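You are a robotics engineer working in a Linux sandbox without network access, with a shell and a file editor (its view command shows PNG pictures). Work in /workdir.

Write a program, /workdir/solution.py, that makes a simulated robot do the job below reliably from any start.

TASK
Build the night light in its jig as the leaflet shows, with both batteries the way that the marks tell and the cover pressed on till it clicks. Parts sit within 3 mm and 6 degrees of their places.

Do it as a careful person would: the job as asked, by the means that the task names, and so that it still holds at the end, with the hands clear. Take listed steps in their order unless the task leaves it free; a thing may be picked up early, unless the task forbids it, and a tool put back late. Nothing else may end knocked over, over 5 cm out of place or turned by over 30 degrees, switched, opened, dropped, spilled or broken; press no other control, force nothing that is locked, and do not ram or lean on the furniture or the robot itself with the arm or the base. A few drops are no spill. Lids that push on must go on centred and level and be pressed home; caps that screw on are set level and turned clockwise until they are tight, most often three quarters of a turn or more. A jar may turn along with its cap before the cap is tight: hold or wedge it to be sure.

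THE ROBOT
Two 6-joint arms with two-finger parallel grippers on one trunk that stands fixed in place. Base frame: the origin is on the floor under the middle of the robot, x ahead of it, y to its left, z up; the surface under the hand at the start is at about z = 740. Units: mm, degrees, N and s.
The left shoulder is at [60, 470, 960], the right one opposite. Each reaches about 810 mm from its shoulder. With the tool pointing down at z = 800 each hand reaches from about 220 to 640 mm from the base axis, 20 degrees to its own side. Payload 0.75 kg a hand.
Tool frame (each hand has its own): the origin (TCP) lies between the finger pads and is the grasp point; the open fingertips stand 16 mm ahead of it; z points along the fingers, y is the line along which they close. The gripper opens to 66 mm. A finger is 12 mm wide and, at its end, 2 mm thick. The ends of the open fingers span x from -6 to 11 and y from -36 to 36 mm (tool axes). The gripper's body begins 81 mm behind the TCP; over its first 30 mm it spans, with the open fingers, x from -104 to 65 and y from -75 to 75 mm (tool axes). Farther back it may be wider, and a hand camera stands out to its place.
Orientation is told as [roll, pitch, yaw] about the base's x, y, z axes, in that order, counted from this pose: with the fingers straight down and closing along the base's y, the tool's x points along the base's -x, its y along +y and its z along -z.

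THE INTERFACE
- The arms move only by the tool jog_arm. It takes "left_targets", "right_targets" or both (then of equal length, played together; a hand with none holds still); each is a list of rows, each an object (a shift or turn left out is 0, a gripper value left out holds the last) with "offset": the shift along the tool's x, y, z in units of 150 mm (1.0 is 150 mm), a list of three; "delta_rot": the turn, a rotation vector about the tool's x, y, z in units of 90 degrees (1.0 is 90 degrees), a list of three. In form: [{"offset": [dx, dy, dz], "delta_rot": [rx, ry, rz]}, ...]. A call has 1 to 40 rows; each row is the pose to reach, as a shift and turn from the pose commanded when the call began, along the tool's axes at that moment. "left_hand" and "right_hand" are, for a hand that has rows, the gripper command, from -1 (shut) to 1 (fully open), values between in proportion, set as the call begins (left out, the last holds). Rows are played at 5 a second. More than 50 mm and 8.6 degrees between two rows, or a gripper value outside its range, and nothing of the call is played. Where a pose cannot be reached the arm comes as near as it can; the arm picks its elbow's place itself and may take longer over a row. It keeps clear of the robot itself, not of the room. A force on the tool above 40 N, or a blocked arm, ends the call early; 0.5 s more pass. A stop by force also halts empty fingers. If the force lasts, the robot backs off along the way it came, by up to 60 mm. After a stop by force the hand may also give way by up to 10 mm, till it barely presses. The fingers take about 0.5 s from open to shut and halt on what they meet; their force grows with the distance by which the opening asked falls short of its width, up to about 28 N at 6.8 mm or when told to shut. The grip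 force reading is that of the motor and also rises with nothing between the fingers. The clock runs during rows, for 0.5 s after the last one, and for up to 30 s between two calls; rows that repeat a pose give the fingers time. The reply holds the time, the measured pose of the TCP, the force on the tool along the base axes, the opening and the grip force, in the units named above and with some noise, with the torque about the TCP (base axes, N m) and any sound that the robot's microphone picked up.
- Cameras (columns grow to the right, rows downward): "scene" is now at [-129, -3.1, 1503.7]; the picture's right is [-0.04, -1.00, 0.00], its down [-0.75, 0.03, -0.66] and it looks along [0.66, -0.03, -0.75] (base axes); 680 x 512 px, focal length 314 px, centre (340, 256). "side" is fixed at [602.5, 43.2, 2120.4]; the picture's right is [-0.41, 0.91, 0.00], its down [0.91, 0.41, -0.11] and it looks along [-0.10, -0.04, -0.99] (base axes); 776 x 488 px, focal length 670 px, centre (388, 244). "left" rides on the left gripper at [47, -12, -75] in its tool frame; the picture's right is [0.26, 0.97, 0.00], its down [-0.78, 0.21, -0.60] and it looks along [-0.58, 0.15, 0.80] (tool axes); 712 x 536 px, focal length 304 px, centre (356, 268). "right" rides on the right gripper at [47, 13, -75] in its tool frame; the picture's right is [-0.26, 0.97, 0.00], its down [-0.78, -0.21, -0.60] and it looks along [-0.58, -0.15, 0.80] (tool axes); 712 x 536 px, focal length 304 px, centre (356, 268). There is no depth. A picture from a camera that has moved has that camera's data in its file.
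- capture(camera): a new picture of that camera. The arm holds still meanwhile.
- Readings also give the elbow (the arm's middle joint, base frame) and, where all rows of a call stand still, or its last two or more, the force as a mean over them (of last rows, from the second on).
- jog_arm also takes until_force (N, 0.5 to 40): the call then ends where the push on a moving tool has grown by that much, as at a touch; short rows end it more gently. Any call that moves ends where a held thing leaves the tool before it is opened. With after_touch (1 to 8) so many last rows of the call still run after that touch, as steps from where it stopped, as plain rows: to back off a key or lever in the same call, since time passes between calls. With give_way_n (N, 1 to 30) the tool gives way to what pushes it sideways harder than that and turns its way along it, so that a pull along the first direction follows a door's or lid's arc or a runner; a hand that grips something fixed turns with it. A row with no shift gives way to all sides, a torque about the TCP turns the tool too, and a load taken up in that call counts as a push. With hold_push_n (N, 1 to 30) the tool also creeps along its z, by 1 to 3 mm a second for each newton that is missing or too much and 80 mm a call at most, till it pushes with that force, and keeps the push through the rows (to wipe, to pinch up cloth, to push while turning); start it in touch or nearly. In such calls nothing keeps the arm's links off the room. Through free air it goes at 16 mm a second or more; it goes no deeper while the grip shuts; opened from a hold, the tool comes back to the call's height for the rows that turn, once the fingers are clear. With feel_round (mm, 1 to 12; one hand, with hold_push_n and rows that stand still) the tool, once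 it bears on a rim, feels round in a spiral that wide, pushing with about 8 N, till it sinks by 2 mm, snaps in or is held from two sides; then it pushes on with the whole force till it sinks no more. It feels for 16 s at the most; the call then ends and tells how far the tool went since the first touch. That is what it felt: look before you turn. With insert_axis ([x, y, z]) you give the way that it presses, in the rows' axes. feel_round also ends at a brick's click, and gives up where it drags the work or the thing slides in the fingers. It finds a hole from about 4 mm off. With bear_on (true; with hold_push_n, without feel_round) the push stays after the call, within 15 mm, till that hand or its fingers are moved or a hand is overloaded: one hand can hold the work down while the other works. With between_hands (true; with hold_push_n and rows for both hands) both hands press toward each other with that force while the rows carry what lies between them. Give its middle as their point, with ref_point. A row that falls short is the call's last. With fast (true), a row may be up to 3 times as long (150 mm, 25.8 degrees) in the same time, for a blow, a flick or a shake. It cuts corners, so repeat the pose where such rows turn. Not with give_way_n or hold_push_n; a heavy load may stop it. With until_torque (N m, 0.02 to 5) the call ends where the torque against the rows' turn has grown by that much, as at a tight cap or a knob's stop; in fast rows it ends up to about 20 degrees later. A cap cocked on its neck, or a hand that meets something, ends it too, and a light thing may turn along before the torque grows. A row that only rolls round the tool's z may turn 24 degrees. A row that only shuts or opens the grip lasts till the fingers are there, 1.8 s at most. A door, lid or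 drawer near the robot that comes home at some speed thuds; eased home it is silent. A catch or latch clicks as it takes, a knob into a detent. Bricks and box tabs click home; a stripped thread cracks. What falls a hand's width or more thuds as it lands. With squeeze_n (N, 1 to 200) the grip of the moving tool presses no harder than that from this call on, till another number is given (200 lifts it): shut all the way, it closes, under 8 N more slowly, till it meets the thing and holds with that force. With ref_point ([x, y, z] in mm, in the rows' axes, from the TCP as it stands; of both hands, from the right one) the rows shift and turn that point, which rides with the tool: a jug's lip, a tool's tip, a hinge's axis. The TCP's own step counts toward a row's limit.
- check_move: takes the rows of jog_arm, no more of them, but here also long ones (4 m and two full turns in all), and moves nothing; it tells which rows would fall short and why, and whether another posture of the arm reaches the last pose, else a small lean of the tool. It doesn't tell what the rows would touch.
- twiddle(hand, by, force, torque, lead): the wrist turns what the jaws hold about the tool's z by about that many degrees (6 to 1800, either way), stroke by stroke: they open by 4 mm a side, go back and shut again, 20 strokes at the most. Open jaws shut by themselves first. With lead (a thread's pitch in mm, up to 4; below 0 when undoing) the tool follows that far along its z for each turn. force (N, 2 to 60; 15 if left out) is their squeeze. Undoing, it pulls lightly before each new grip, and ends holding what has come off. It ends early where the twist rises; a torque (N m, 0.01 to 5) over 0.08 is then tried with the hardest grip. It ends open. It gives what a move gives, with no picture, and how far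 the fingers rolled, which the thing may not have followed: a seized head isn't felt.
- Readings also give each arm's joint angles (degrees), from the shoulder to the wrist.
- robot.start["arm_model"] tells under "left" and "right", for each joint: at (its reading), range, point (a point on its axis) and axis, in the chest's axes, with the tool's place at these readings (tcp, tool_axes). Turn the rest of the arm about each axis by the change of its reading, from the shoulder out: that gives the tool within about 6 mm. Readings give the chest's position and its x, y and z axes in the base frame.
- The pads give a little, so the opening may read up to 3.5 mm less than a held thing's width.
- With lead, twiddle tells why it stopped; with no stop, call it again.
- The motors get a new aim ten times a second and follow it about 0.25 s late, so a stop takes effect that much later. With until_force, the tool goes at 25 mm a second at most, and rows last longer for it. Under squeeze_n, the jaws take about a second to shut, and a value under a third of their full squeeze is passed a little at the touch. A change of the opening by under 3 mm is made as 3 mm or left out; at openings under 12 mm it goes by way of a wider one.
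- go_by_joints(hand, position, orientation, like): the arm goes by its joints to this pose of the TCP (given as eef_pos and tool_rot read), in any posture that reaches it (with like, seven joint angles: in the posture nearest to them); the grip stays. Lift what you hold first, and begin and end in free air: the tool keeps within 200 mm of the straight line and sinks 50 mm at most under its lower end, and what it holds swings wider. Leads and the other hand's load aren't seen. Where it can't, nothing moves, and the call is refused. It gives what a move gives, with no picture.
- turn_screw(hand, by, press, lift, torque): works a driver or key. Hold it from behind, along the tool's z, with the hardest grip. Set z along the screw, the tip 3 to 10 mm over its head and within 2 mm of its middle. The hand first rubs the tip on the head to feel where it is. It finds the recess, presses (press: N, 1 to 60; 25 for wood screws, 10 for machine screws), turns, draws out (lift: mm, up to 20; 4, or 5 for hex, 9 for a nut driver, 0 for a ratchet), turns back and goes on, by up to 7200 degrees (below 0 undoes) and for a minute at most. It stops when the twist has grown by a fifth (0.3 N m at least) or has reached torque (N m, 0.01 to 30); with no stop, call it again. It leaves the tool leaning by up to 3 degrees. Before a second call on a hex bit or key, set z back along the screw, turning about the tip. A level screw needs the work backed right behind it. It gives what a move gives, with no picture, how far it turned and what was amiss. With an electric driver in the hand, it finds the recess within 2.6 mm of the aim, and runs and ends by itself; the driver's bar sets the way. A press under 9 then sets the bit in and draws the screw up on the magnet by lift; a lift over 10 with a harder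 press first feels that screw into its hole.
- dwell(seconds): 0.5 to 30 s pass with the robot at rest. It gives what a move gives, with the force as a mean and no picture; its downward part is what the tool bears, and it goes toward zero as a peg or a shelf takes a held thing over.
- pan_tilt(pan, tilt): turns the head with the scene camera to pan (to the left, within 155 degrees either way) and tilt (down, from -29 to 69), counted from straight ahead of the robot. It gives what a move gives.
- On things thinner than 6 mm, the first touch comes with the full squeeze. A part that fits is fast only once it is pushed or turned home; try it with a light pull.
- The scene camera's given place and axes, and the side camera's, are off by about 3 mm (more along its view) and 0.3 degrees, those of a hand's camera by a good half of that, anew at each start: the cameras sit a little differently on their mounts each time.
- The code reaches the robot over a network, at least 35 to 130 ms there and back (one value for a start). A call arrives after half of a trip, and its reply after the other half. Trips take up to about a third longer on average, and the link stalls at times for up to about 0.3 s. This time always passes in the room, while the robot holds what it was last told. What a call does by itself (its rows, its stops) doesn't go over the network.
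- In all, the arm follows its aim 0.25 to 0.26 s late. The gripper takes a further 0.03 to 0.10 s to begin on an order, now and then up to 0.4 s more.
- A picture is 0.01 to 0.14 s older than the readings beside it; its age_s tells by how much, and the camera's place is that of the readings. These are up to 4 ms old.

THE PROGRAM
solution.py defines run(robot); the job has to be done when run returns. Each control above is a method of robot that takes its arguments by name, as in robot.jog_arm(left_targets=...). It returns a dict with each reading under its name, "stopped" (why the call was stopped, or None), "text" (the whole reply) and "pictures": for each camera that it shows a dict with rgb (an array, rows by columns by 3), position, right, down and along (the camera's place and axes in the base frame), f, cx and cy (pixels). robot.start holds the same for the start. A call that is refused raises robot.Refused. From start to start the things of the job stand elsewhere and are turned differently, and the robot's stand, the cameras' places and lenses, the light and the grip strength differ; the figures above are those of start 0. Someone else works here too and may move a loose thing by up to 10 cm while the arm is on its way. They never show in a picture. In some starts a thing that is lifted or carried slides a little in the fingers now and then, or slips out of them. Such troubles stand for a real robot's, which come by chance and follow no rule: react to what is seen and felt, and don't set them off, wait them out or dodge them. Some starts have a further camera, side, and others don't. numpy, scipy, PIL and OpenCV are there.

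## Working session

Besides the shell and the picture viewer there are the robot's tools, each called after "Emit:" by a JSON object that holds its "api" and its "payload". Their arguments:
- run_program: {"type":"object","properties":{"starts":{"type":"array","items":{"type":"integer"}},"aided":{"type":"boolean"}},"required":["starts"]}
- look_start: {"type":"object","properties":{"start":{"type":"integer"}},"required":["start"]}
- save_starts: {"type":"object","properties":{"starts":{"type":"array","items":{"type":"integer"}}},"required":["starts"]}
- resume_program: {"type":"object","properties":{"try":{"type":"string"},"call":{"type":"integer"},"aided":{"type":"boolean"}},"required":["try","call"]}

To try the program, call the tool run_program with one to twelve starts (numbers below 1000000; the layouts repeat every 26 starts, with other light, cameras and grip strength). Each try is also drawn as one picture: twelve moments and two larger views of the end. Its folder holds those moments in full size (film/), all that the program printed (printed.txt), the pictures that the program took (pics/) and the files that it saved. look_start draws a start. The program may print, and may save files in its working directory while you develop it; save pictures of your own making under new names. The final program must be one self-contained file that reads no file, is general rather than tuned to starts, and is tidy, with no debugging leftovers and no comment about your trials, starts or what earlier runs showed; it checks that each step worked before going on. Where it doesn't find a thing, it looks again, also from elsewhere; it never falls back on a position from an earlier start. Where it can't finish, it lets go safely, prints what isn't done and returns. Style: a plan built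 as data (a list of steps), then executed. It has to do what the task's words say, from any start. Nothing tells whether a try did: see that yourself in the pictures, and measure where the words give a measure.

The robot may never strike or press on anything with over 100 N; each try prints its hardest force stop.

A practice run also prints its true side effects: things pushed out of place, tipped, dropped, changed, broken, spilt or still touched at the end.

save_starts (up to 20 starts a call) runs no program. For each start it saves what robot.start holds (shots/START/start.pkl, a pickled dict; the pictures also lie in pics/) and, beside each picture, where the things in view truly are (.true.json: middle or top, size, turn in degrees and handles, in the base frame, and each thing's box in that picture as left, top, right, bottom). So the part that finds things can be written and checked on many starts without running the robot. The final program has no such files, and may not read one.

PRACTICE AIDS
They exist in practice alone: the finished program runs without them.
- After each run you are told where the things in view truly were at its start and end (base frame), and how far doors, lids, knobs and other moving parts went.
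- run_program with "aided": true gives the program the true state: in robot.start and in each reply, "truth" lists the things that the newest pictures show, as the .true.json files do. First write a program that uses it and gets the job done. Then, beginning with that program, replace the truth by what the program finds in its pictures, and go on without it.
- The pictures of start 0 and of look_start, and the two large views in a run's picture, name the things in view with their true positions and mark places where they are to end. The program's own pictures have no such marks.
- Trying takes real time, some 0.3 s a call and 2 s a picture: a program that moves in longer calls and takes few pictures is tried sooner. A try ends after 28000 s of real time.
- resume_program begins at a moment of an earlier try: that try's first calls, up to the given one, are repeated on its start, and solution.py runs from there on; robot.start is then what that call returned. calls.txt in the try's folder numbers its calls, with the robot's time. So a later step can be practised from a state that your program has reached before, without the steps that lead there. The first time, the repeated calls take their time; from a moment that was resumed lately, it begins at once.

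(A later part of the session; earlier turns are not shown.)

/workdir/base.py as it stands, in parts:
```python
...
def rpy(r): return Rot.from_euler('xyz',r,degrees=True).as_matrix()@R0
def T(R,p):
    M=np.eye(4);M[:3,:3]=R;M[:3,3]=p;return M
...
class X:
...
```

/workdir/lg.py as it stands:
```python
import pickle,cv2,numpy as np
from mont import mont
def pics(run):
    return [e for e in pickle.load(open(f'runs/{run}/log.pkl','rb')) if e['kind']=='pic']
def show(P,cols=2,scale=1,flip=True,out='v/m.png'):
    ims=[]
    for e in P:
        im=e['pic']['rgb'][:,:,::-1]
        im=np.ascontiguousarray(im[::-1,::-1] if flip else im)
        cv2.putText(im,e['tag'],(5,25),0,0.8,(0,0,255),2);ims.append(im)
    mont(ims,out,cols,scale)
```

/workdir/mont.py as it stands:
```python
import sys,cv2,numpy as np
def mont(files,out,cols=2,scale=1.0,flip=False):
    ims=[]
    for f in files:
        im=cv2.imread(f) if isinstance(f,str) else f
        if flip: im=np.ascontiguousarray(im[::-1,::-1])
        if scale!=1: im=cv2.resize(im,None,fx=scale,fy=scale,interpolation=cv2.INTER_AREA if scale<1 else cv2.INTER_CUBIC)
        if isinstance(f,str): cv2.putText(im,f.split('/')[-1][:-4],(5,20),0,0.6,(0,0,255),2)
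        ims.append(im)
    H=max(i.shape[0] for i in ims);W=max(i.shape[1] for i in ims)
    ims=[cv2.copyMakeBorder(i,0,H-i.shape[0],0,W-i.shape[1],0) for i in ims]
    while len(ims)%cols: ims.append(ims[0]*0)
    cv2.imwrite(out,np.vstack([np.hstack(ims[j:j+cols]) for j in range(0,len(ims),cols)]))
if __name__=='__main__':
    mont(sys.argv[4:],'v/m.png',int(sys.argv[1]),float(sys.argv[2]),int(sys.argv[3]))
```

View /workdir/v/m.png

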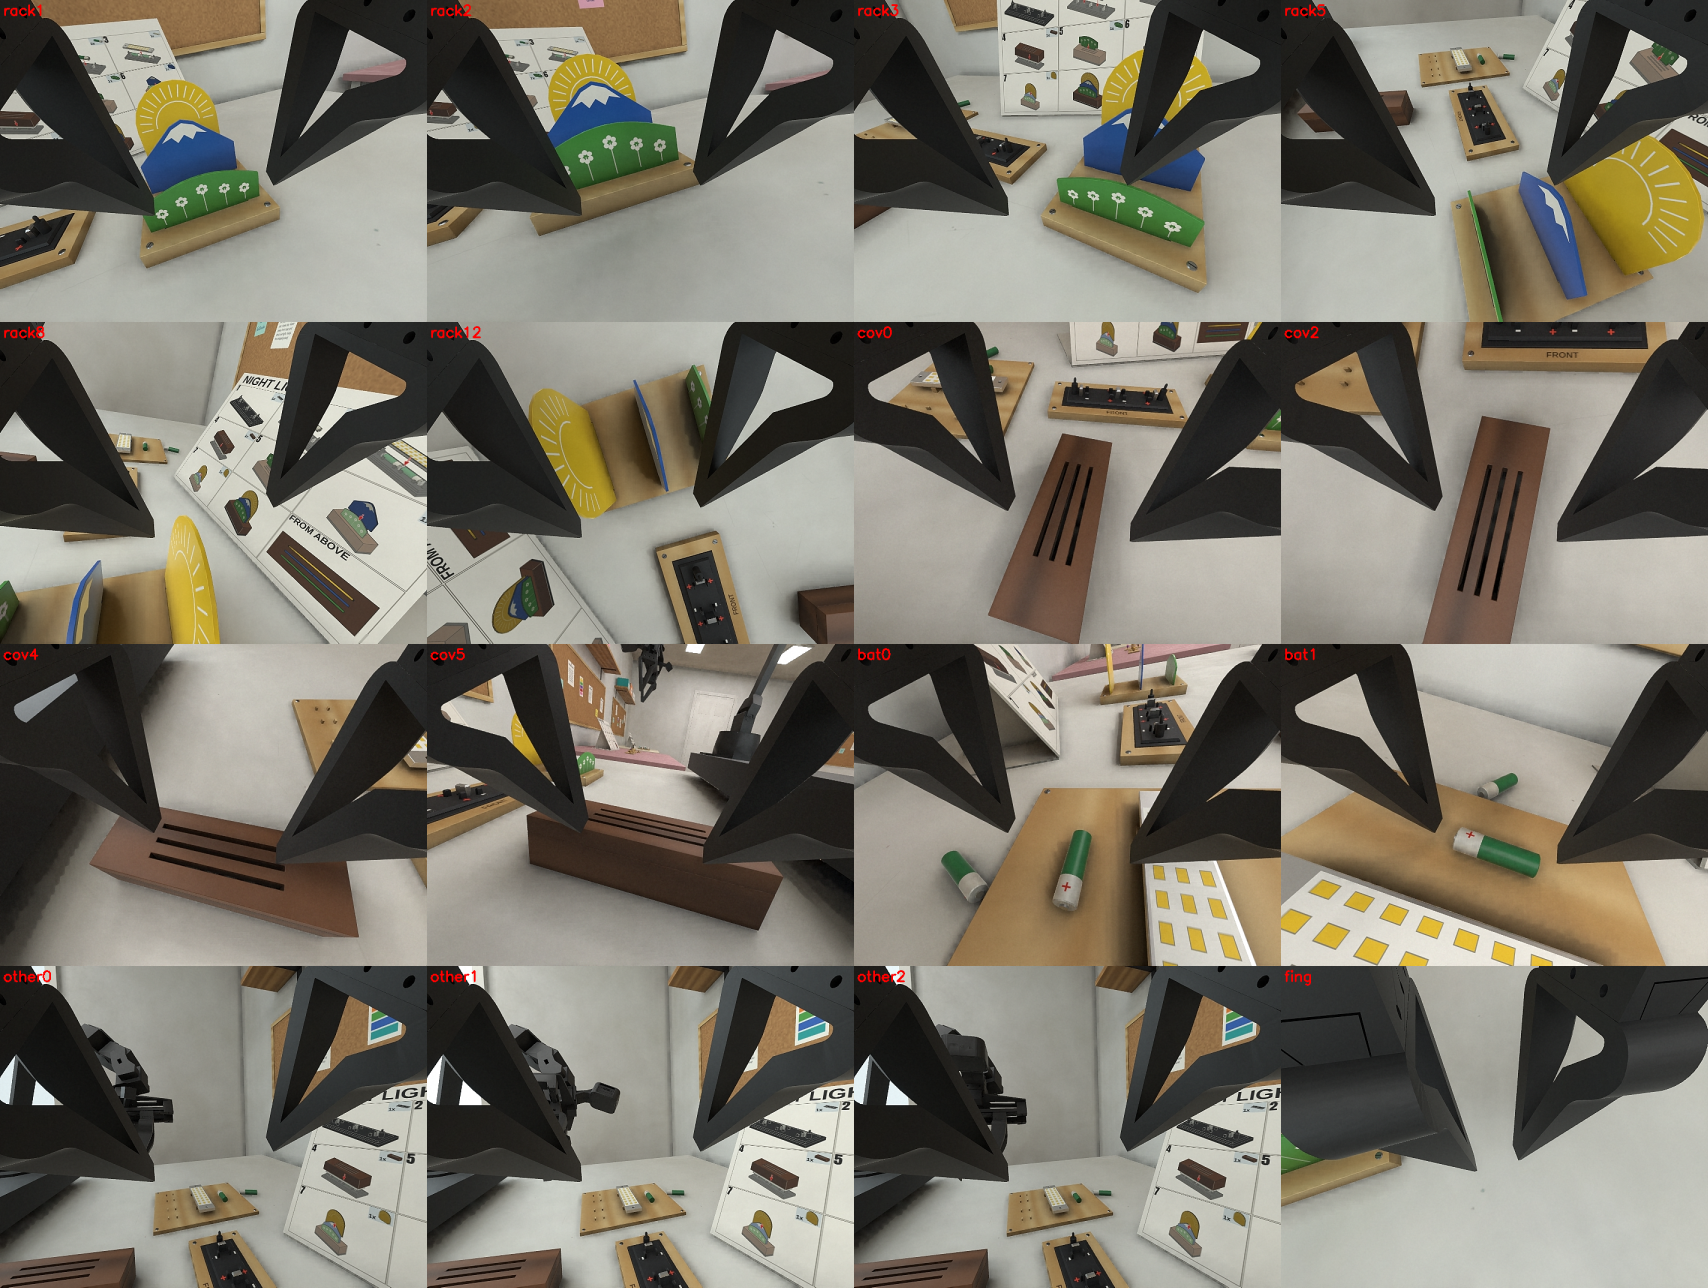

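```bash
cd /workdir; head -4 runs/005_start23/printed.txt | cut -c1-330; python3 -c "
from lg import *
A=[e for e in pics('005_start23') if e['tag']=='fing' and e['cam']=='left']
print([e['o']['left_finger_gap'] for e in A])
ims=[]
for e in (A[0],A[1],A[2],A[4]):
    im=e['pic']['rgb'][:,:,::-1]
    im=(255*np.clip((im/255.)**0.55,0,1)).astype(np.uint8)[130:]
    im=cv2.resize(im,None,fx=1.25,fy=1.25,interpolation=cv2.INTER_CUBIC)
    for x in range(0,712,50): cv2.line(im,(int(x*1.25),0),(int(x*1.25),8),(0,0,255));cv2.putText(im,str(x),(int(x*1.25),20),0,.4,(0,0,255))
    for y in range(150,536,50): cv2.line(im,(0,int((y-130)*1.25)),(8,int((y-130)*1.25)),(0,0,255));cv2.putText(im,str(y),(10,int((y-130)*1.25)),0,.4,(0,0,255))
    ims.append(im)
mont(ims,'v/m.png',2)
"
```

```text
rack11 right [ 485. -250.  850.] D 487 err [77.3 -8.1 35.7] dq [ -5.67   2.84 -11.47   3.7   -2.67  -5.97] [-6.6, -2.9, -1.0] 66.0 stopped in row 3 (right hand): the force on the tool passed its limit at 49 N (the readings are from after the stop); the commanded pose is now the measured one 
rack12 right [ 485. -200.  850.] D 462 err [79.5 -4.4 48.2] dq [ -5.12   4.17 -14.22   5.83   2.93  -7.16] [3.2, 0.9, 2.8] 66.0 None 
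rack13 right [ 520. -130.  830.] D 521 err [81.1 -8.5 61. ] dq [ -5.37   4.77 -18.04   3.84   4.99  -4.59] [-14.1, -6.7, 0.6] 66.0 None 
jr0 right [520. -60. 830.] D 507 err [81.9 -8.3 56.8] dq [ -5.82   4.49 -15.8    3.88   4.3   -5.61] [12.3, 6.5, -1.9] 66.0 None 
[66.0, 49.9, 33.0, 22.9, 13.0, 3.9, 0.0]
```

View /workdir/v/m.png

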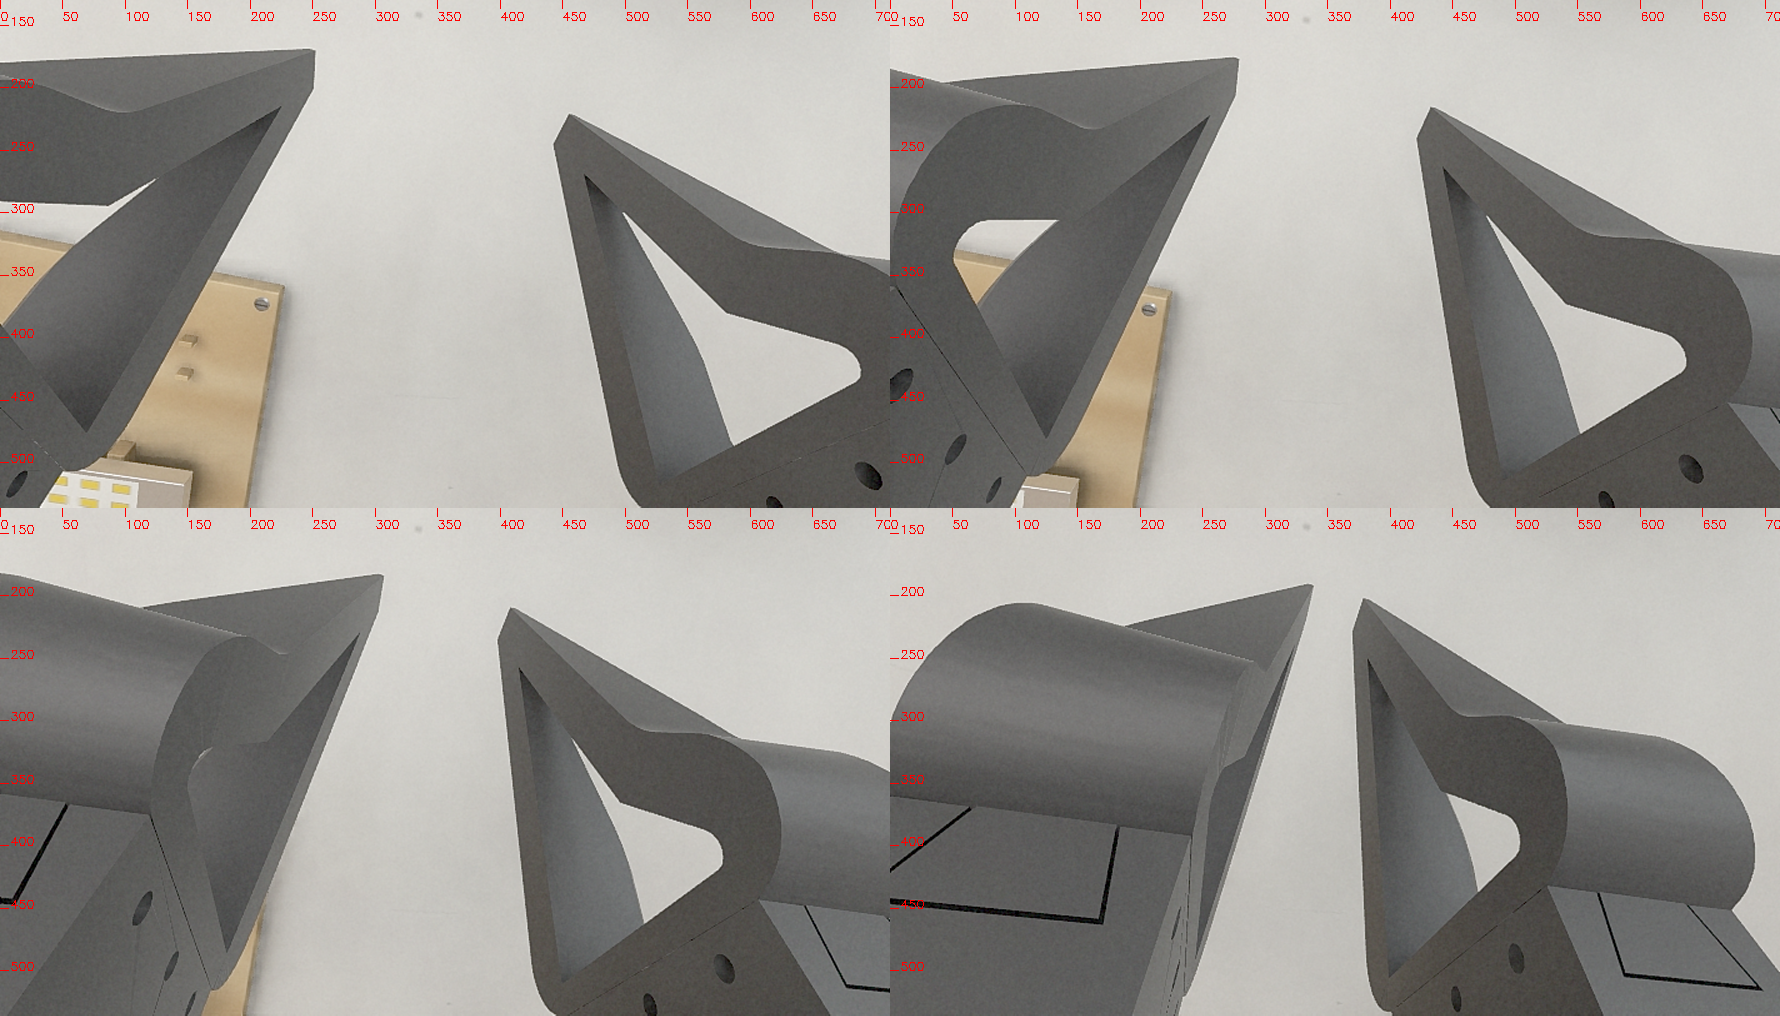

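```bash
cd /workdir; cat > tri.py <<'E'
from base import *
from lg import *
from scipy.optimize import least_squares
A=[e for e in pics('005_start23') if e['tag']=='fing' and e['cam']=='left']
def mount(e):
    h=e['cam'];p=e['pic'];M=T(rpy(e['o'][h+'_tool_rot']),e['o'][h+'_eef_pos'])
    return np.linalg.inv(M)@T(np.c_[p['right'],p['down'],p['along']],p['position'])
C=mount(A[0]);print(C)
def m(panel,x,y): return ((x-890*(panel%2))/1.25,(y-508*(panel//2))/1.25+130)
G=[66,49.9,33,13]
pts={'A':[(0,-1,315,50),(0,1,570,114),(1,-1,1239,58),(1,1,1431,107),(2,-1,384,575),(2,1,511,607),(3,-1,1313,585),(3,1,1364,599)],
'B':[(0,-1,313,89),(0,1,554,145),(1,-1,1235,97),(1,1,1417,138),(2,-1,378,612),(2,1,498,640),(3,1,1353,632)],
'cylin':[(2,-1,150,815),(2,1,760,900),(3,-1,1192,835),(3,1,1548,885),(1,1,1728,403),(1,-1,897,290)],
'basefar':[(1,-1,1030,475),(2,-1,212,990),(3,-1,1185,995),(3,1,1390,1010),(0,-1,63,470)],
'notch':[(0,-1,125,112),(0,1,755,245),(1,-1,1093,128),(1,1,1588,233),(2,-1,285,655),(2,1,645,730),(3,1,1462,714)],
'holetip':[(0,-1,281,106),(0,1,585,174),(1,-1,1209,115),(1,1,1443,166),(2,-1,360,631),(2,1,519,667),(3,1,1368,657)],
'meet':[(0,1,835,252),(1,1,1685,242),(2,1,740,738),(3,1,1567,724)],
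}
for k,L in pts.items():
    def res(X):
        r=[]
        for pn,s,x,y in L:
            P=np.array([X[0],s*(G[pn]/2+X[1]),X[2]]);c=C[:3,:3].T@(P-C[:3,3])
            r+=list(np.array([356,268])+304*c[:2]/c[2]-m(pn,x,y))
        return r
    o=least_squares(res,[0,0,0.]);print(k,np.round(o.x,2),np.round(np.std(o.fun),2))
# outer bottom corner shares x,z with cylin
r=C[:3,:3]@np.r_[(np.array(m(3,1732,910))-[356,268])/304,1];print(r,C[:3,3])
E
python3 tri.py
```

```text
[[ 2.56111250e-01 -7.74375606e-01 -5.78706052e-01  4.66342380e+01]
 [ 9.66652136e-01  2.05696671e-01  1.52487687e-01 -1.21709371e+01]
 [ 9.98025479e-04 -5.98423354e-01  8.01103458e-01 -7.46980999e+01]
 [ 0.00000000e+00  0.00000000e+00  0.00000000e+00  1.00000000e+00]]
A [ 6.43  1.51 21.15] 1.52
B [-4.51  1.58 21.35] 1.36
cylin [ 17.72   9.89 -58.55] 4.31
basefar [-19.46   8.69 -59.49] 2.8
notch [ 18.26   7.84 -36.92] 2.95
holetip [-0.8   3.84  3.14] 1.89
meet [ 20.57  20.38 -37.46] 1.31
[-0.7788193   1.28661475  0.44072992] [ 46.63423799 -12.17093715 -74.69809995]
```

```bash
mkdir -p /workdir/src; cd /workdir; cat > src/a_geom.py <<'E'
import cv2
import numpy as np
from scipy.optimize import least_squares
from scipy.spatial.transform import Rotation

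# ---------------------------------------------------------------- geometry (mm, degrees)

X, Y, Z = np.eye(3)


def turn(vector):
    return Rotation.from_rotvec(vector, degrees=True).as_matrix()


def frame(position=(0, 0, 0), axes=np.eye(3)):
    pose = np.eye(4)
    pose[:3, :3], pose[:3, 3] = axes, position
    return pose


def spin(vector):
    return frame(axes=turn(vector))


def inv(pose):
    return frame(-pose[:3, :3].T @ pose[:3, 3], pose[:3, :3].T)


def apply(pose, points):
    return np.asarray(points, float) @ pose[:3, :3].T + pose[:3, 3]


def to_twist(pose):
    return np.r_[pose[:3, 3], Rotation.from_matrix(pose[:3, :3]).as_rotvec(degrees=True)]


def from_twist(twist):
    return frame(twist[:3], turn(twist[3:]))


def unit(vector):
    return vector / np.maximum(np.linalg.norm(vector, axis=-1, keepdims=True), 1e-12)


def apart(a, b):
    """Distance and angle between two poses."""
    twist = to_twist(inv(a) @ b)
    return np.linalg.norm(twist[:3]), np.linalg.norm(twist[3:])


def heading(pose):
    return np.degrees(np.arctan2(pose[1, 0], pose[0, 0]))


# ---------------------------------------------------------------- shapes

# Colours as shares of the table's white, and how far brightness (as a logarithm) and hue may stray.
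PAINTS = {
    "table": ((0.85, 0.85, 0.85), 0.45, 0.045),
    "wood": ((0.82, 0.63, 0.37), 0.45, 0.045),
    "black": ((0.19, 0.19, 0.20), 0.55, 0.05),
    "red": ((0.95, 0.33, 0.26), 0.5, 0.12),
    "white": ((0.95, 0.95, 0.95), 0.4, 0.05),
    "metal": ((0.62, 0.60, 0.60), 0.6, 0.05),
    "brown": ((0.48, 0.32, 0.25), 0.5, 0.045),
    "slot": ((0.10, 0.08, 0.06), 0.6, 0.08),
    "cell": ((0.17, 0.46, 0.28), 0.55, 0.07),
    "led": ((0.98, 0.80, 0.25), 0.35, 0.09),
    "green": ((0.30, 0.56, 0.26), 0.5, 0.06),
    "blue": ((0.22, 0.38, 0.75), 0.5, 0.08),
    "yellow": ((0.95, 0.77, 0.18), 0.45, 0.06),
    "finger": ((0.19, 0.19, 0.19), 0.7, 0.05),
    "unknown": ((0.5, 0.5, 0.5), 1e3, 1e3),
}
PAINT = {name: index for index, name in enumerate(PAINTS)}


class Solid:
    """A convex body between two rings of corners."""

    def __init__(self, low, high, paint, traced=True):
        n = len(low)
        self.corners = np.vstack([low, high]).astype(float)
        self.paint, self.traced = PAINT[paint], traced
        low, high = self.corners[:n], self.corners[n:]
        i, j = np.arange(n), (np.arange(n) + 1) % n
        caps = [np.cross(ring, ring[j]).sum(0) for ring in (low, high)]
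        normals = unit(np.vstack([np.cross(high[j] - low, high - low[j]), caps]))
        anchors = np.vstack([(low + low[j] + high + high[j]) / 4, low[0], high[0]])
        self.centre = self.corners.mean(0)
        self.radius = np.linalg.norm(self.corners - self.centre, axis=1).max()
        self.normals = normals * np.sign(np.sum(normals * (anchors - self.centre), 1))[:, None]
        self.offsets = (self.normals @ self.corners.T).max(1)
        self.edges = self.corners[np.vstack([np.c_[i, j], np.c_[i, j] + n, np.c_[i, i + n]])]
        self.faces = np.vstack([np.c_[i, i * 0 + n], np.c_[i, i * 0 + n + 1], np.c_[(i - 1) % n, i]])

    def cast(self, origin, rays):
        """How far along each unit ray the solid begins."""
        slope = rays @ self.normals.T
        reach = (self.offsets - self.normals @ origin) / np.where(np.abs(slope) < 1e-12, 1e-12, slope)
        enter = np.where(slope < 0, reach, 0).max(1)
        leave = np.where(slope >= 0, reach, np.inf).min(1)
        return np.where(enter < leave, enter, np.inf)

    def outline(self, eye):
        """The edges that may show from the eye: contours and sharp creases."""
        front = (self.normals @ eye > self.offsets)[self.faces]
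        sharp = np.sum(self.normals[self.faces[:, 0]] * self.normals[self.faces[:, 1]], 1) < 0.8
        return np.flatnonzero((front[:, 0] != front[:, 1]) | (front.all(1) & sharp))

    def clearance(self, points):
        """A lower bound of each point's distance; below zero inside."""
        return (points @ self.normals.T - self.offsets).max(-1)


def prism(outline, axis, start, end, paint, traced=True):
    rings = [np.insert(np.asarray(outline, float), axis, level, axis=1) for level in (start, end)]
    return Solid(*rings, paint, traced)


def box(x, y, length, width, bottom, top, paint, traced=True):
    outline = np.array([[-1, -1], [1, -1], [1, 1], [-1, 1]]) * [length / 2, width / 2] + [x, y]
    return prism(outline, 2, bottom, top, paint, traced)


def mark(x, y, length, width, level, paint):
    return box(x, y, length, width, level - 0.02, level + 0.02, paint)


def circle(a, b, radius, corners=12):
    angles = np.arange(corners) * 2 * np.pi / corners
    return np.c_[a + radius * np.cos(angles), b + radius * np.sin(angles)]


def cast(scene, eye, rays):
    """Distance and paint of what each ray meets first in a list of (solids, pose)."""
    depth, paint = np.full(len(rays), np.inf), np.full(len(rays), PAINT["unknown"])
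    for solids, pose in scene:
        origin, local = apply(inv(pose), eye), rays @ pose[:3, :3]
        towards = np.array([solid.centre for solid in solids]) - origin
        slack = np.sum(towards ** 2, 1) - np.array([solid.radius for solid in solids]) ** 2
        near = (towards @ local.T > np.sqrt(np.maximum(slack, 0))[:, None]) | (slack <= 0)[:, None]
        for solid, chosen in zip(solids, near):
            chosen = np.flatnonzero(chosen)
            if len(chosen):
                distance = solid.cast(origin, local[chosen])
                first = distance < depth[chosen]
                depth[chosen[first]], paint[chosen[first]] = distance[first], solid.paint
    return depth, paint
E
cat > src/c_vision.py <<'E'


# ---------------------------------------------------------------- seeing

def tone(rgb):
    """Brightness and two hue values of white-balanced colours."""
    total = np.maximum(rgb.sum(-1), 0) + 0.25
    red, green, blue = np.moveaxis(rgb, -1, 0)
    return np.stack([np.log(total), (red - green) / total, (green - blue) / total], -1)


TONES = tone(np.array([colour for colour, _, _ in PAINTS.values()]))
SPREADS = np.array([(light, hue, hue) for _, light, hue in PAINTS.values()])


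def mismatch(tones, paint):
    return np.sum(((tones - TONES[paint]) / SPREADS[paint]) ** 2, -1)


def table_white(rgb):
    """The colour of the brighter part of the table, which fills much of every picture."""
    pixels = rgb[::4, ::4].reshape(-1, 3).astype(float)
    pixels = pixels[pixels.sum(1) > np.percentile(pixels.sum(1), 55)]
    grey = np.ptp(pixels, axis=1) / pixels.max(1)
    return np.percentile(pixels[grey <= np.percentile(grey, 60)], 60, axis=0)


class View:
    """A picture with its lens; all geometry here is in the camera's frame."""

    def __init__(self, picture, white=None):
        self.pose = frame(picture["position"], Rotation.from_matrix(
            np.c_[picture["right"], picture["down"], picture["along"]]).as_matrix())
        self.f, self.centre = picture["f"], np.array([picture["cx"], picture["cy"]]) - 0.5
        self.white = table_white(picture["rgb"]) if white is None else white
        self.rgb = cv2.GaussianBlur((picture["rgb"] / self.white).astype(np.float32), (0, 0), 0.6)
        self.size = np.array(self.rgb.shape[1::-1])

    def project(self, points):
        return self.centre + self.f * points[..., :2] / np.maximum(points[..., 2:], 1e-3)

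    def rays(self, pixels):
        flat = (pixels - self.centre) / self.f
        return unit(np.concatenate([flat, np.ones_like(flat[..., :1])], -1))

    def inside(self, pixels, margin=3):
        return np.all((pixels > margin) & (pixels < self.size - 1 - margin), -1)

    def colours(self, pixels):
        grid = pixels.astype(np.float32).reshape(-1, pixels.shape[-2], 2)
        found = cv2.remap(self.rgb, grid, None, cv2.INTER_LINEAR, borderMode=cv2.BORDER_REPLICATE)
        return found.reshape(pixels.shape[:-1] + (3,))

    def trace(self, solids, pose, others, spacing=4.0):
        """Points on the visible edges of a shape, with their normals and the paints on both sides."""
        eye = inv(pose)[:3, 3]
        ends = np.vstack([solid.edges[solid.outline(eye)] for solid in solids if solid.traced])
        seen = apply(pose, ends)
        length = np.linalg.norm(ends[:, 1] - ends[:, 0], axis=1) * self.f / np.maximum(seen[..., 2].mean(1), 60)
        counts = np.clip(np.round(length / spacing), 1, 120).astype(int)
        edge = np.repeat(np.arange(len(ends)), counts)
        share = (np.arange(len(edge)) - (np.cumsum(counts) - counts)[edge] + 0.5) / counts[edge]
        along = ends[edge, 1] - ends[edge, 0]
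        points = ends[edge, 0] + share[:, None] * along
        seen = apply(pose, points)
        pixels = self.project(seen)
        tangent = self.project(apply(pose, points + 1e-3 * along)) - pixels
        weight = np.minimum(np.linalg.norm(tangent, axis=1) * 1e3 / counts[edge] / spacing, 1)
        keep = (seen[:, 2] > 15) & self.inside(pixels, 4) & (weight > 0.15)
        points, seen, pixels, weight = points[keep], seen[keep], pixels[keep], weight[keep]
        normals = unit(tangent[keep] @ [[0, 1], [-1, 0]])
        probes = pixels + np.array([0, -0.4, 0.4, -1.8, 1.8])[:, None, None] * normals
        depth, paint = cast([(solids, pose)] + others, np.zeros(3), self.rays(probes).reshape(-1, 3))
        depth, paint = depth.reshape(5, -1), paint.reshape(5, -1)
        keep = (depth[0] > np.linalg.norm(seen, axis=1) - 0.5) & (paint[1] != paint[2])
        keep &= (paint[1] == paint[3]) & (paint[2] == paint[4])
        if solids[0].paint != PAINT["finger"]:
            keep &= np.all(paint != PAINT["finger"], 0)
        return points[keep], pixels[keep], normals[keep], paint[1:3, keep], weight[keep]

    def search(self, pixels, normals, paints, reach):
        """Along each normal, the offset of the best edge between the two paints, and its merit."""
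        pace = 0.5 if reach < 12 else 1.0
        side, slope = int(2 / pace), int(1 / pace)
        steps = np.arange(-round(reach / pace) - side, round(reach / pace) + side + 1) * pace
        line = pixels[:, None] + steps[:, None] * normals[:, None]
        tangent = (normals @ [[0, 1], [-1, 0]])[:, None]
        profile = sum(self.colours(line + k * tangent) for k in (-1, 0, 1)) / 3
        change = np.linalg.norm(np.roll(profile, -slope, 1) - np.roll(profile, slope, 1), axis=2)
        tones = tone(profile)
        before, after = tones[:, :-2 * side], tones[:, 2 * side:]
        first, second = paints[0][:, None], paints[1][:, None]
        misfit = [np.minimum(mismatch(here, paint), np.where(paint == PAINT["table"], 4, 99))
                  + 2 * (paint == PAINT["unknown"]) for here, paint in ((before, first), (after, second))]
        wanted = unit((TONES[second] - TONES[first]) * [1, 6, 6])
        agree = np.sum(unit((after - before) * [1, 6, 6]) * wanted, -1)
        agree = np.where((first == PAINT["unknown"]) | (second == PAINT["unknown"]), 1, np.clip(agree + 0.3, 0, 1))
        lower, middle, upper = (change[:, side + k:len(steps) - side + k] for k in (-1, 0, 1))
        merit = (middle >= lower) * (middle > upper) * middle ** 2 / (middle ** 2 + 0.1 ** 2)
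        merit *= agree * np.exp(-(misfit[0] + misfit[1]) / 10) * self.inside(line[:, side:-side], 1)
        best = np.arange(len(pixels)), np.argmax(merit * np.exp(-(steps[side:-side] / reach) ** 2), 1)
        bend = np.minimum(lower[best] - 2 * middle[best] + upper[best], -1e-6)
        shift = np.clip(0.5 * (lower[best] - upper[best]) / bend, -0.5, 0.5)
        return steps[side:-side][best[1]] + pace * shift, merit[best]


class Fit:
    """The pose of a shape in a picture, drawn from a guess toward the edges that are seen."""

    def __init__(self, view, solids, guess, others, doubt, reaches, start=None):
        """doubt: the guess's covariance as a twist in the shape's frame; reaches: search widths in pixels."""
        self.pose = guess if start is None else start
        self.doubt, self.share, self.count = doubt, 0.0, 0.0
        trust = np.linalg.inv(doubt)
        for reach in reaches:
            points, pixels, normals, paints, weight = view.trace(solids, self.pose, others, 4 + reach / 6)
            if len(points) < 6:
                self.share = self.count = 0.0
                return
            offsets, merit = view.search(pixels, normals, paints, reach)
            targets = pixels + offsets[:, None] * normals
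            for width in np.array([0.6, 0.4, 0.25, 0.2]) * reach:
                seen = apply(self.pose, points)
                error = np.sum((targets - view.project(seen)) * normals, 1)
                pull = np.c_[normals, -np.sum(normals * seen[:, :2], 1) / seen[:, 2]] * view.f / seen[:, 2:]
                pull = pull @ self.pose[:3, :3]
                slopes = np.c_[pull, np.radians(np.cross(points, pull))]
                worth = weight * merit / (1 + (error / max(width, 0.7)) ** 2) ** 2 / (0.8 + reach / 8) ** 2
                knowledge = slopes.T * worth @ slopes + trust
                step = np.linalg.solve(knowledge, slopes.T @ (worth * error) - trust @ to_twist(inv(guess) @ self.pose))
                self.pose = self.pose @ from_twist(step)
            self.doubt = np.linalg.inv(knowledge)
            self.count = np.sum(weight * (np.abs(error) < 1.2) * (merit > 0.15))
            self.share = self.count / weight.sum()
            self.matches = points, targets, normals, weight * merit, error
E
cat > vis.py <<'E'
import pickle
exec(open('/workdir/src/a_geom.py').read());exec(open('/workdir/src/c_vision.py').read())
from mont import mont
from lg import pics
def rpy(r): return Rotation.from_euler('xyz',r,degrees=True).as_matrix()@np.diag([-1.,1,-1])
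def mount(e):
    h=e['cam'];M=frame(e['o'][h+'_eef_pos'],rpy(e['o'][h+'_tool_rot']))
    return inv(M)@View(e['pic']).pose
def overlay(view,items,s=2,gamma=0.6,fits=(),alle=False):
    im=(255*np.clip(view.rgb*0.85,0,1)**gamma).astype(np.uint8)[:,:,::-1]
    im=cv2.resize(im,None,fx=s,fy=s,interpolation=cv2.INTER_CUBIC)
    P=lambda p:tuple(np.round(((p+0.5)*s-0.5)*16).astype(int))
    for k,(solids,pose) in enumerate(items):
        eye=inv(pose)[:3,3]
        for so in solids:
            for a,b in apply(pose,so.edges[so.outline(eye)]):
                pts=a+np.linspace(0,1,max(2,int(np.linalg.norm(a-b)*1.5)))[:,None]*(b-a);pts=pts[pts[:,2]>10]
                if not len(pts): continue
                d,_=cast(items,np.zeros(3),unit(pts))
                for p in view.project(pts[(d>np.linalg.norm(pts,axis=1)-0.5)|alle]):
                    if view.inside(p,0): cv2.circle(im,P(p),8,[(0,255,0),(255,0,255),(255,255,0),(0,128,255)][k%4],-1,cv2.LINE_AA,4)
    for f in fits:
        if hasattr(f,'matches'):
            for t,w,e in zip(f.matches[1],f.matches[3],f.matches[4]):
                if w>0.05: cv2.circle(im,P(t),20,(0,0,255) if abs(e)>1.2 else (255,0,0),-1,cv2.LINE_AA,4)
    return im
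def bundle(build,par,free,obs,others,rounds=3,reaches=(4,3),prior=5.):
    """obs: list of dict(view,pose,...); build(par,ob)->solids"""
    for r in range(rounds):
        H=np.eye(len(free))/prior**2;g=np.zeros(len(free));tot=[]
        for ob in obs:
            v=ob['view'];sol=build(par,ob)
            f=Fit(v,sol,ob.get('guess',ob['pose']),others(ob),ob.get('doubt',np.diag([20,20,20,10,10,10.])**2),reaches,ob['pose']);ob['pose']=f.pose;ob['fit']=f
            if f.count<8: continue
            pts,tg,nm,w,err=f.matches
            E0=np.vstack([s.edges for s in sol]);d=E0[:,1]-E0[:,0]
            t=np.clip(np.einsum('pek,ek->pe',pts[:,None]-E0[:,0],d)/np.maximum((d*d).sum(1),1e-9),0,1)
            k=np.argmin(np.linalg.norm(E0[:,0]+t[...,None]*d-pts[:,None],axis=2),1);t=t[np.arange(len(k)),k][:,None]
            def res(p,pose):
                E=np.vstack([s.edges for s in build(p,ob)]) if p is not par else E0
                return np.sum((v.project(apply(pose,E[k,0]*(1-t)+E[k,1]*t))-tg)*nm,1)
            r0=res(par,f.pose);w=w/(1+(r0/max(0.8,reaches[-1]/3))**2)**2
            Jp=np.array([(res({**par,n:par[n]+0.01},f.pose)-r0)/0.01 for n in free]).T
            Jc=np.array([(res(par,f.pose@from_twist(x*0.01))-r0)/0.01 for x in np.eye(6)]).T
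            tr=np.linalg.inv(ob.get('doubt',np.eye(6)*400));x0=to_twist(inv(ob.get('guess',f.pose))@f.pose)
            A=Jc.T*w@Jc+tr;B=Jp.T*w@Jc
            H+=Jp.T*w@Jp-B@np.linalg.solve(A,B.T);g+=Jp.T@(w*r0)-B@np.linalg.solve(A,Jc.T@(w*r0)+tr@x0);tot.append(np.sqrt(np.sum(w*r0**2)/w.sum()))
        st=-np.linalg.solve(H,g);par={**par,**{n:par[n]+x for n,x in zip(free,st)}}
    print('rms',np.round(np.mean(tot),3),'shares',np.round([o['fit'].share for o in obs],2))
    print(', '.join('%s=%.2f(%.2f)'%(n,par[n],s) for n,s in zip(free,np.sqrt(np.diag(np.linalg.inv(H))))))
    return par
E
cat > m_fing.py <<'E'
from vis import *
def fingers(p,ob):
    g=ob['gap']*p['k']/100;out=[]
    for s in(-1,1):
        tip=[[p['xa'],0,0],[p['xa'],p['t'],0],[p['xb'],p['t'],0],[p['xb'],0,0]]
        tip=np.array(tip)+[0,p['y0'],p['zt']]
        root=np.array([[p['ra'],p['y1'],-30],[p['ra'],p['y2'],-30],[p['rb'],p['y2'],-30],[p['rb'],p['y1'],-30]])
        out.append(Solid(*[(r+[0,g/2,0])*[1,s,1] for r in(tip,root)],'finger'))
    return out
def blockers(ob):
    g=ob['gap'];return [([box(0,s*(g/2+35),70,70,-100,-22,'finger') for s in(-1,1)],ob['pose'])]
par=dict(k=100,xa=7.5,xb=-3,t=1.5,y0=.7,zt=18,ra=19,rb=-14,y1=5.5,y2=17.5)
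obs=[]
for run in('005_start23','004_start3'):
  for e in pics(run):
    if e['tag']=='fing': obs.append(dict(view=View(e['pic']),gap=e['o'][e['cam']+'_finger_gap'],guess=inv(mount(e)),key=run+e['cam']))
for i in range(26):
    s=pickle.load(open(f'shots/{i}/start.pkl','rb'))
    for h in('left','right'):
        e=dict(pic=s['pictures'][h],o=s,cam=h);obs.append(dict(view=View(e['pic']),gap=66,guess=inv(mount(e)),key='%d'%i+h))
if __name__=='__main__':
  from scipy import ndimage
  for o in obs:
    v=o['view'];L=v.rgb.mean(2);
    out=[]
    for s in(-1,1):
        for X_ in([8,s*(o['gap']/2+1.5),17],):
            u=v.project(apply(o['guess'],X_));x,y=np.round(u).astype(int)
            m=L[y-14:y+15,x-14:x+15]<0.4
            ys,xs=np.nonzero(m)
            if len(ys): k=np.argmin(ys+0.5*s*xs);out.append(np.round(np.array([xs[k]+x-14,ys[k]+y-14])-u,1))
    print(o['key'],o['gap'],*out)
E
python3 m_fing.py | awk 'NR<=24 || NR%3==0'
```

```text
005_start23right 66.0 [4.8 4.4] [-1.9  5.7]
005_start23right 49.9 [5.5 5.9] [-2.6  7.4]
005_start23right 33.0 [5.2 5.5] [-0.   6.3]
005_start23right 22.9 [4.4 5.9] [-2.8  6.1]
005_start23right 13.0 [4.9 6.2] [-1.9  7.1]
005_start23right 3.9 [4.4 6. ] [-1.1  6.1]
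005_start23right 0.0 [8.  3.9] [-6.   7.1]
005_start23left 66.0 [-3.3 -0.3] [-4.8 -0.1]
005_start23left 49.9 [-1.6  1.2] [-4.9  0.4]
005_start23left 33.0 [-2.2  0. ] [-7.3  0. ]
005_start23left 22.9 [-2.   0.7] [-6.6  0.4]
005_start23left 13.0 [-0.5  0.8] [-6.5 -0.2]
005_start23left 3.9 [13.9  5.5] [-6.8  0.3]
005_start23left 0.0 [4.  1.6] [-10.   -1.7]
004_start3right 65.9 [-1.1  3.1] [-4.   4.4]
004_start3right 49.9 [0.2 3.7] [-6.  5.]
004_start3right 33.0 [0.3 3.4] [-3.6  4. ]
004_start3right 17.0 [0.5 2.9] [-4.1  3.8]
004_start3right 0.0 [9.8 5.4] [-9.1  5.6]
004_start3left 65.9 [3.5 6.5] [-11.8   4.2]
004_start3left 49.9 [1.9 5. ] [-10.3   2.6]
004_start3left 33.0 [0.4 6. ] [-10.5   3.1]
004_start3left 16.0 [-1.3  4.8] [-9.1  3.7]
004_start3left 0.0 [2.1 6.5] [-11.9   4.3]
1left 66 [0.  2.3] [-8.5  0.4]
2right 66 [ 14.5 -13.5] [-4.5 -1.3]
4left 66 [1.8 2.9] [-6.1  1.1]
5right 66 [3.5 5.7] [2.1 5.7]
7left 66 [ 7.  -4.2] [ 2.3 -3.6]
8right 66 [6.1 4. ] [-4.4  4.2]
10left 66 [-0.6 -2.1] [-4.9 -2. ]
11right 66 [ 4.2 -3.2] [-5.4 -2.3]
13left 66 [-8.2  2.9] [-10.8   2.5]
14right 66 [ 14.  -14.3] [-8.1  1.1]
16left 66 [-2.8 -3.5] [-8.8 -3. ]
17right 66 [  4.  -14.1] [-0.3 -0.9]
19left 66 [ 6.7 -0.6] [-1.5 -2.6]
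20right 66 [ 0.1 -1. ] [-2.4 -2.1]
22left 66 [2.5 6.7] [-1.2  7.1]
23right 66 [ 14.1 -13.9] [-0.   5.5]
25left 66 [ 5.  -3.6] [-2.1 -2.8]
```

```bash
cd /workdir; ls . src runs; cat > m_fing2.py <<'E'
from m_fing import *
# joint fit: finger outline parameters + one mount error per (start, camera)
def tipshape(p,ob):
    g=ob['gap']*p['k']/100;out=[]
    for s in(-1,1):
        tip=np.array([[p['xa'],0,0],[p['xa'],p['t'],0],[p['xb'],p['t'],0],[p['xb'],0,0]])+[0,p['y0'],p['zt']]
        root=np.array([[p['ra'],p['y1'],-30],[p['ra'],p['y2'],-30],[p['rb'],p['y2'],-30],[p['rb'],p['y1'],-30]])
        out.append(Solid(*[(r+[0,g/2,0])*[1,s,1] for r in(tip,root)],'finger'))
    return out
def blk(ob):
    g=ob['gap'];return [([box(15,s*(g/2+36),30,60,-70,-33,'finger') for s in(-1,1)],ob['pose'])]
use=[o for o in obs if o['gap']>10]
for o in use: o['pose']=o['guess'];o['doubt']=np.diag([1.2,1.2,1.5,.2,.2,.2])**2
# the doubt is about the camera: move it to the tool frame
for o in use:
    G=inv(o['guess']);R=G[:3,:3];p=G[:3,3];K=np.array([[0,-p[2],p[1]],[p[2],0,-p[0]],[-p[1],p[0],0]])
    A=np.block([[R,np.radians(1)*K@R],[np.zeros((3,3)),R]]);o['doubt']=A@np.diag([1.2,1.2,2,.2,.2,.2])**2@A.T
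free=list(par)
par=bundle(tipshape,par,free,use,blk,2,(10,6))
par=bundle(tipshape,par,free,use,blk,3,(3,2))
for o in use[:20]: print(o['key'],o['gap'],np.round(to_twist(o['guess']@inv(o['pose'])),2),round(o['fit'].count))
E=np.array([to_twist(o['guess']@inv(o['pose'])) for o in use[18:]]);print(E.mean(0).round(2),E.std(0).round(2))
mont([overlay(o['view'],[(tipshape(par,o),o['pose'])],2,fits=[o['fit']])[280:820,200:1300] for o in (use[5],use[9])],'v/m.png',1)
E
python3 m_fing2.py
```

```text
.:
base.py
ex2.py
ex3.py
kin.py
lg.py
m_fing.py
mont.py
pics
runs
shots
solution.py
src
start0
tri.py
v
view_starts.py
vis.py

runs:
003_start0
004_start3
005_start23

src:
a_geom.py
c_vision.py
rms 0.754 shares [0.57 0.6  0.63 0.66 0.54 0.56 0.58 0.66 0.67 0.55 0.55 0.59 0.65 0.5
 0.6  0.55 0.51 0.56 0.6  0.56 0.62 0.58 0.61 0.57 0.62 0.57 0.6  0.55
 0.53 0.55 0.6  0.57 0.32 0.54 0.56 0.59 0.57 0.56 0.55 0.54 0.61 0.59
 0.63 0.57 0.59 0.56 0.61 0.57 0.53 0.58 0.59 0.56 0.58 0.54 0.55 0.57
 0.62 0.57 0.55 0.53 0.61 0.61 0.54 0.54 0.55 0.56 0.27 0.58 0.57 0.56]
k=90.23(0.53), xa=10.79(0.22), xb=1.69(0.25), t=1.72(0.13), y0=0.64(0.08), zt=9.27(0.31), ra=18.77(0.19), rb=-12.23(0.28), y1=4.51(0.09), y2=19.37(0.29)
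rms 0.141 shares [0.84 0.85 0.88 0.89 0.62 0.83 0.85 0.88 0.9  0.91 0.83 0.84 0.88 0.78
 0.84 0.86 0.87 0.55 0.84 0.83 0.85 0.84 0.83 0.83 0.84 0.83 0.82 0.82
 0.82 0.83 0.84 0.82 0.25 0.82 0.83 0.82 0.84 0.83 0.83 0.83 0.83 0.79
 0.84 0.83 0.64 0.84 0.84 0.83 0.81 0.84 0.83 0.82 0.83 0.83 0.83 0.84
 0.84 0.83 0.83 0.83 0.84 0.82 0.82 0.82 0.82 0.82 0.26 0.8  0.83 0.83]
k=90.68(0.48), xa=10.90(0.20), xb=1.78(0.23), t=1.70(0.12), y0=0.38(0.06), zt=9.08(0.25), ra=18.69(0.19), rb=-12.09(0.27), y1=4.19(0.06), y2=19.41(0.31)
005_start23right 66.0 [-0.99 -0.71  0.3   0.04 -0.13  0.08] 136
005_start23right 49.9 [-1.1  -0.87 -0.45  0.07 -0.12  0.11] 127
005_start23right 33.0 [-1.26 -0.55 -1.63  0.06 -0.09  0.07] 112
005_start23right 22.9 [-0.82 -0.28 -2.73  0.04 -0.05  0.05] 102
005_start23right 13.0 [-1.42 -1.08 -0.08  0.05 -0.09 -0.05] 69
005_start23left 66.0 [1.6  0.62 1.58 0.03 0.07 0.1 ] 141
005_start23left 49.9 [1.57 0.38 1.   0.03 0.09 0.07] 130
005_start23left 33.0 [ 1.94  1.12 -0.27  0.03  0.11  0.04] 116
005_start23left 22.9 [ 1.97  1.04 -1.11  0.    0.08 -0.03] 106
005_start23left 13.0 [ 1.59  1.44 -3.42 -0.05  0.08  0.01] 100
004_start3right 65.9 [ 0.12 -0.62  0.76 -0.06  0.01 -0.03] 134
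004_start3right 49.9 [ 0.15 -0.49  0.22 -0.01  0.01 -0.01] 123
004_start3right 33.0 [ 0.02 -0.1  -1.16 -0.   -0.01  0.02] 112
004_start3right 17.0 [-0.3  -0.33  0.21  0.01 -0.02 -0.02] 88
004_start3left 65.9 [ 2.1   0.19 -3.82  0.01  0.14 -0.44] 129
004_start3left 49.9 [ 1.95  0.61 -4.38  0.01  0.09 -0.38] 120
004_start3left 33.0 [ 2.3   0.54 -5.14  0.01  0.06 -0.27] 112
004_start3left 16.0 [ 2.08 -0.72 -0.88  0.05  0.   -0.17] 62
0left 66 [ 1.48 -0.08  0.   -0.05  0.02  0.02] 137
0right 66 [-0.61  1.39  0.65 -0.02 -0.08  0.15] 136
[ 0.13  0.43  0.31 -0.02  0.01  0.  ] [1.23 0.95 1.41 0.05 0.08 0.11]
```

View /workdir/v/m.png

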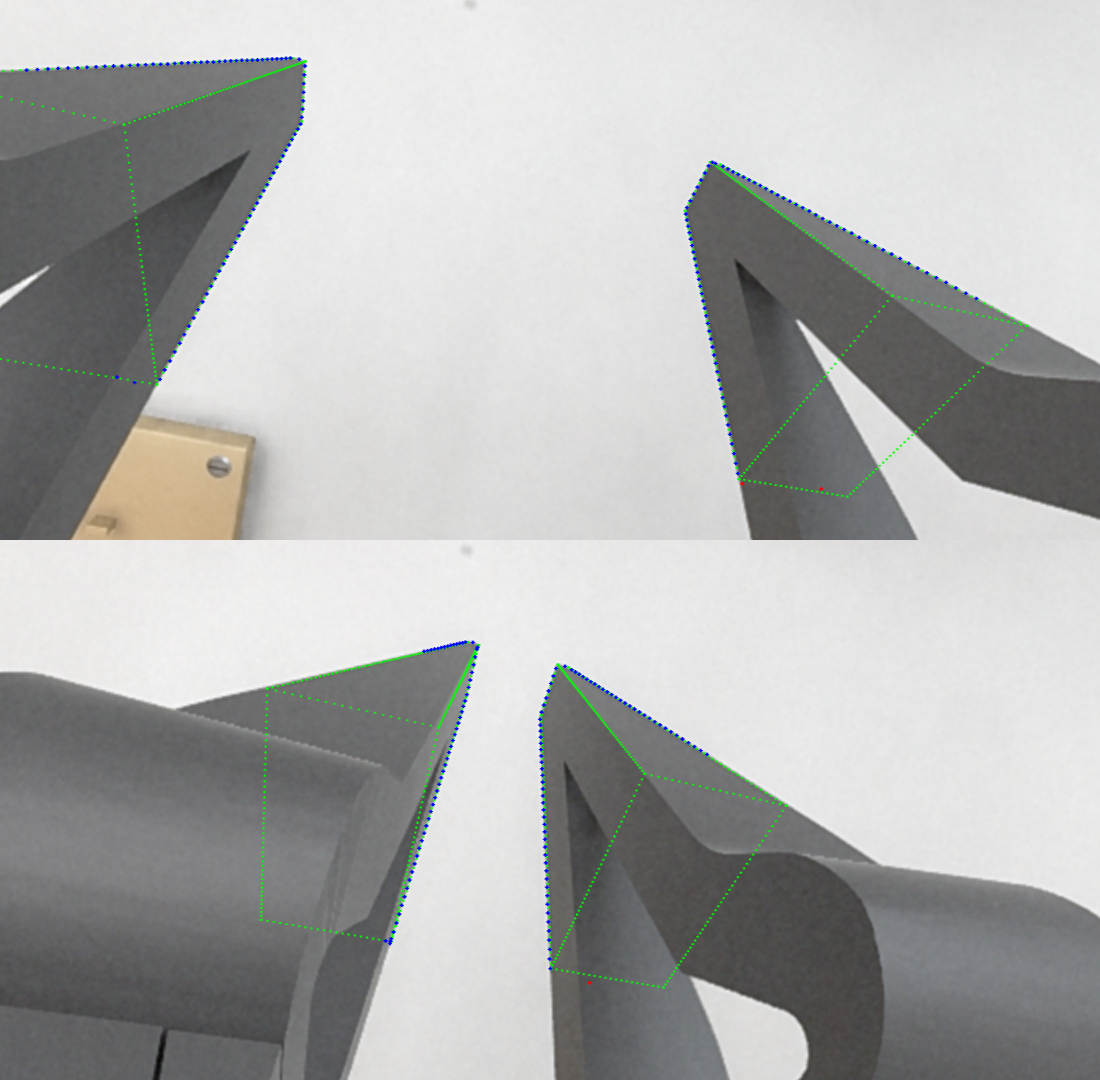

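```bash
cd /workdir; python3 - <<'E'
s=open('m_fing2.py').read()
s=s.replace("free=list(par)","par=dict(k=97,xa=8.6,xb=-1.8,t=1.7,y0=.4,zt=16,ra=18,rb=-14,y1=5,y2=21);free=[n for n in par if n!='zt']")
s=s.replace("if o['gap']>10","if o['gap']>20 or o['key'].startswith('005')and o['gap']>10")
s=s[:s.index('mont([')]
open('m_fing2.py','w').write(s)
E
python3 m_fing2.py | grep -v '^ 0\.'
```

```text
rms 0.465 shares [0.77 0.86 0.88 0.89 0.81 0.77 0.84 0.87 0.89 0.88 0.78 0.83 0.7  0.8
k=100.91(0.31), xa=7.91(0.17), xb=-2.19(0.18), t=1.70(0.12), y0=0.27(0.06), ra=17.51(0.20), rb=-17.16(0.21), y1=4.20(0.06), y2=21.12(0.37)
rms 0.145 shares [0.84 0.86 0.89 0.89 0.87 0.84 0.85 0.88 0.91 0.91 0.84 0.85 0.68 0.85
k=99.77(0.29), xa=8.00(0.17), xb=-1.99(0.18), t=1.73(0.12), y0=0.24(0.06), ra=17.53(0.19), rb=-17.72(0.21), y1=4.44(0.06), y2=21.20(0.32)
005_start23right 66.0 [-0.19 -0.63 -1.36  0.05 -0.06  0.14] 138
005_start23right 49.9 [-0.3  -0.81 -1.72  0.12 -0.06  0.18] 128
005_start23right 33.0 [-0.46 -0.65 -2.03  0.12 -0.03  0.13] 118
005_start23right 22.9 [-0.03 -0.63 -2.01  0.1  -0.01  0.07] 110
005_start23right 13.0 [-0.3  -0.89 -2.25  0.09 -0.04 -0.04] 100
005_start23left 66.0 [0.89 0.77 0.13 0.02 0.01 0.04] 143
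005_start23left 49.9 [ 0.85  0.53 -0.06  0.07  0.03  0.  ] 133
005_start23left 33.0 [ 1.2   1.12 -0.52  0.09  0.06 -0.03] 121
005_start23left 22.9 [ 1.21  0.74 -0.17  0.06  0.06 -0.04] 116
005_start23left 13.0 [ 0.92  0.98 -1.35  0.03  0.06  0.02] 106
004_start3right 65.9 [ 0.98 -0.51 -0.88 -0.04  0.08  0.04] 137
004_start3right 49.9 [ 0.98 -0.42 -1.05  0.03  0.09  0.06] 127
004_start3right 33.0 [-0.04 -1.52  5.07  0.09  0.02  0.07] 100
004_start3left 65.9 [ 1.36  0.35 -5.76  0.02  0.07 -0.5 ] 130
004_start3left 49.9 [ 1.21  0.69 -5.87  0.03  0.03 -0.42] 121
004_start3left 33.0 [ 1.57  0.26 -5.39 -0.    0.04 -0.2 ] 109
0left 66 [ 0.72 -0.01 -1.62 -0.05 -0.06 -0.04] 139
0right 66 [ 0.17  1.58 -0.96 -0.04 -0.01  0.21] 136
1left 66 [ 0.93  1.01 -2.47  0.02  0.13  0.08] 138
1right 66 [ 0.05  0.34 -1.52  0.01  0.11  0.17] 137
[ 0.17  0.52 -1.14 -0.03  0.01  0.01] [0.97 1.01 1.69 0.06 0.06 0.14]
```

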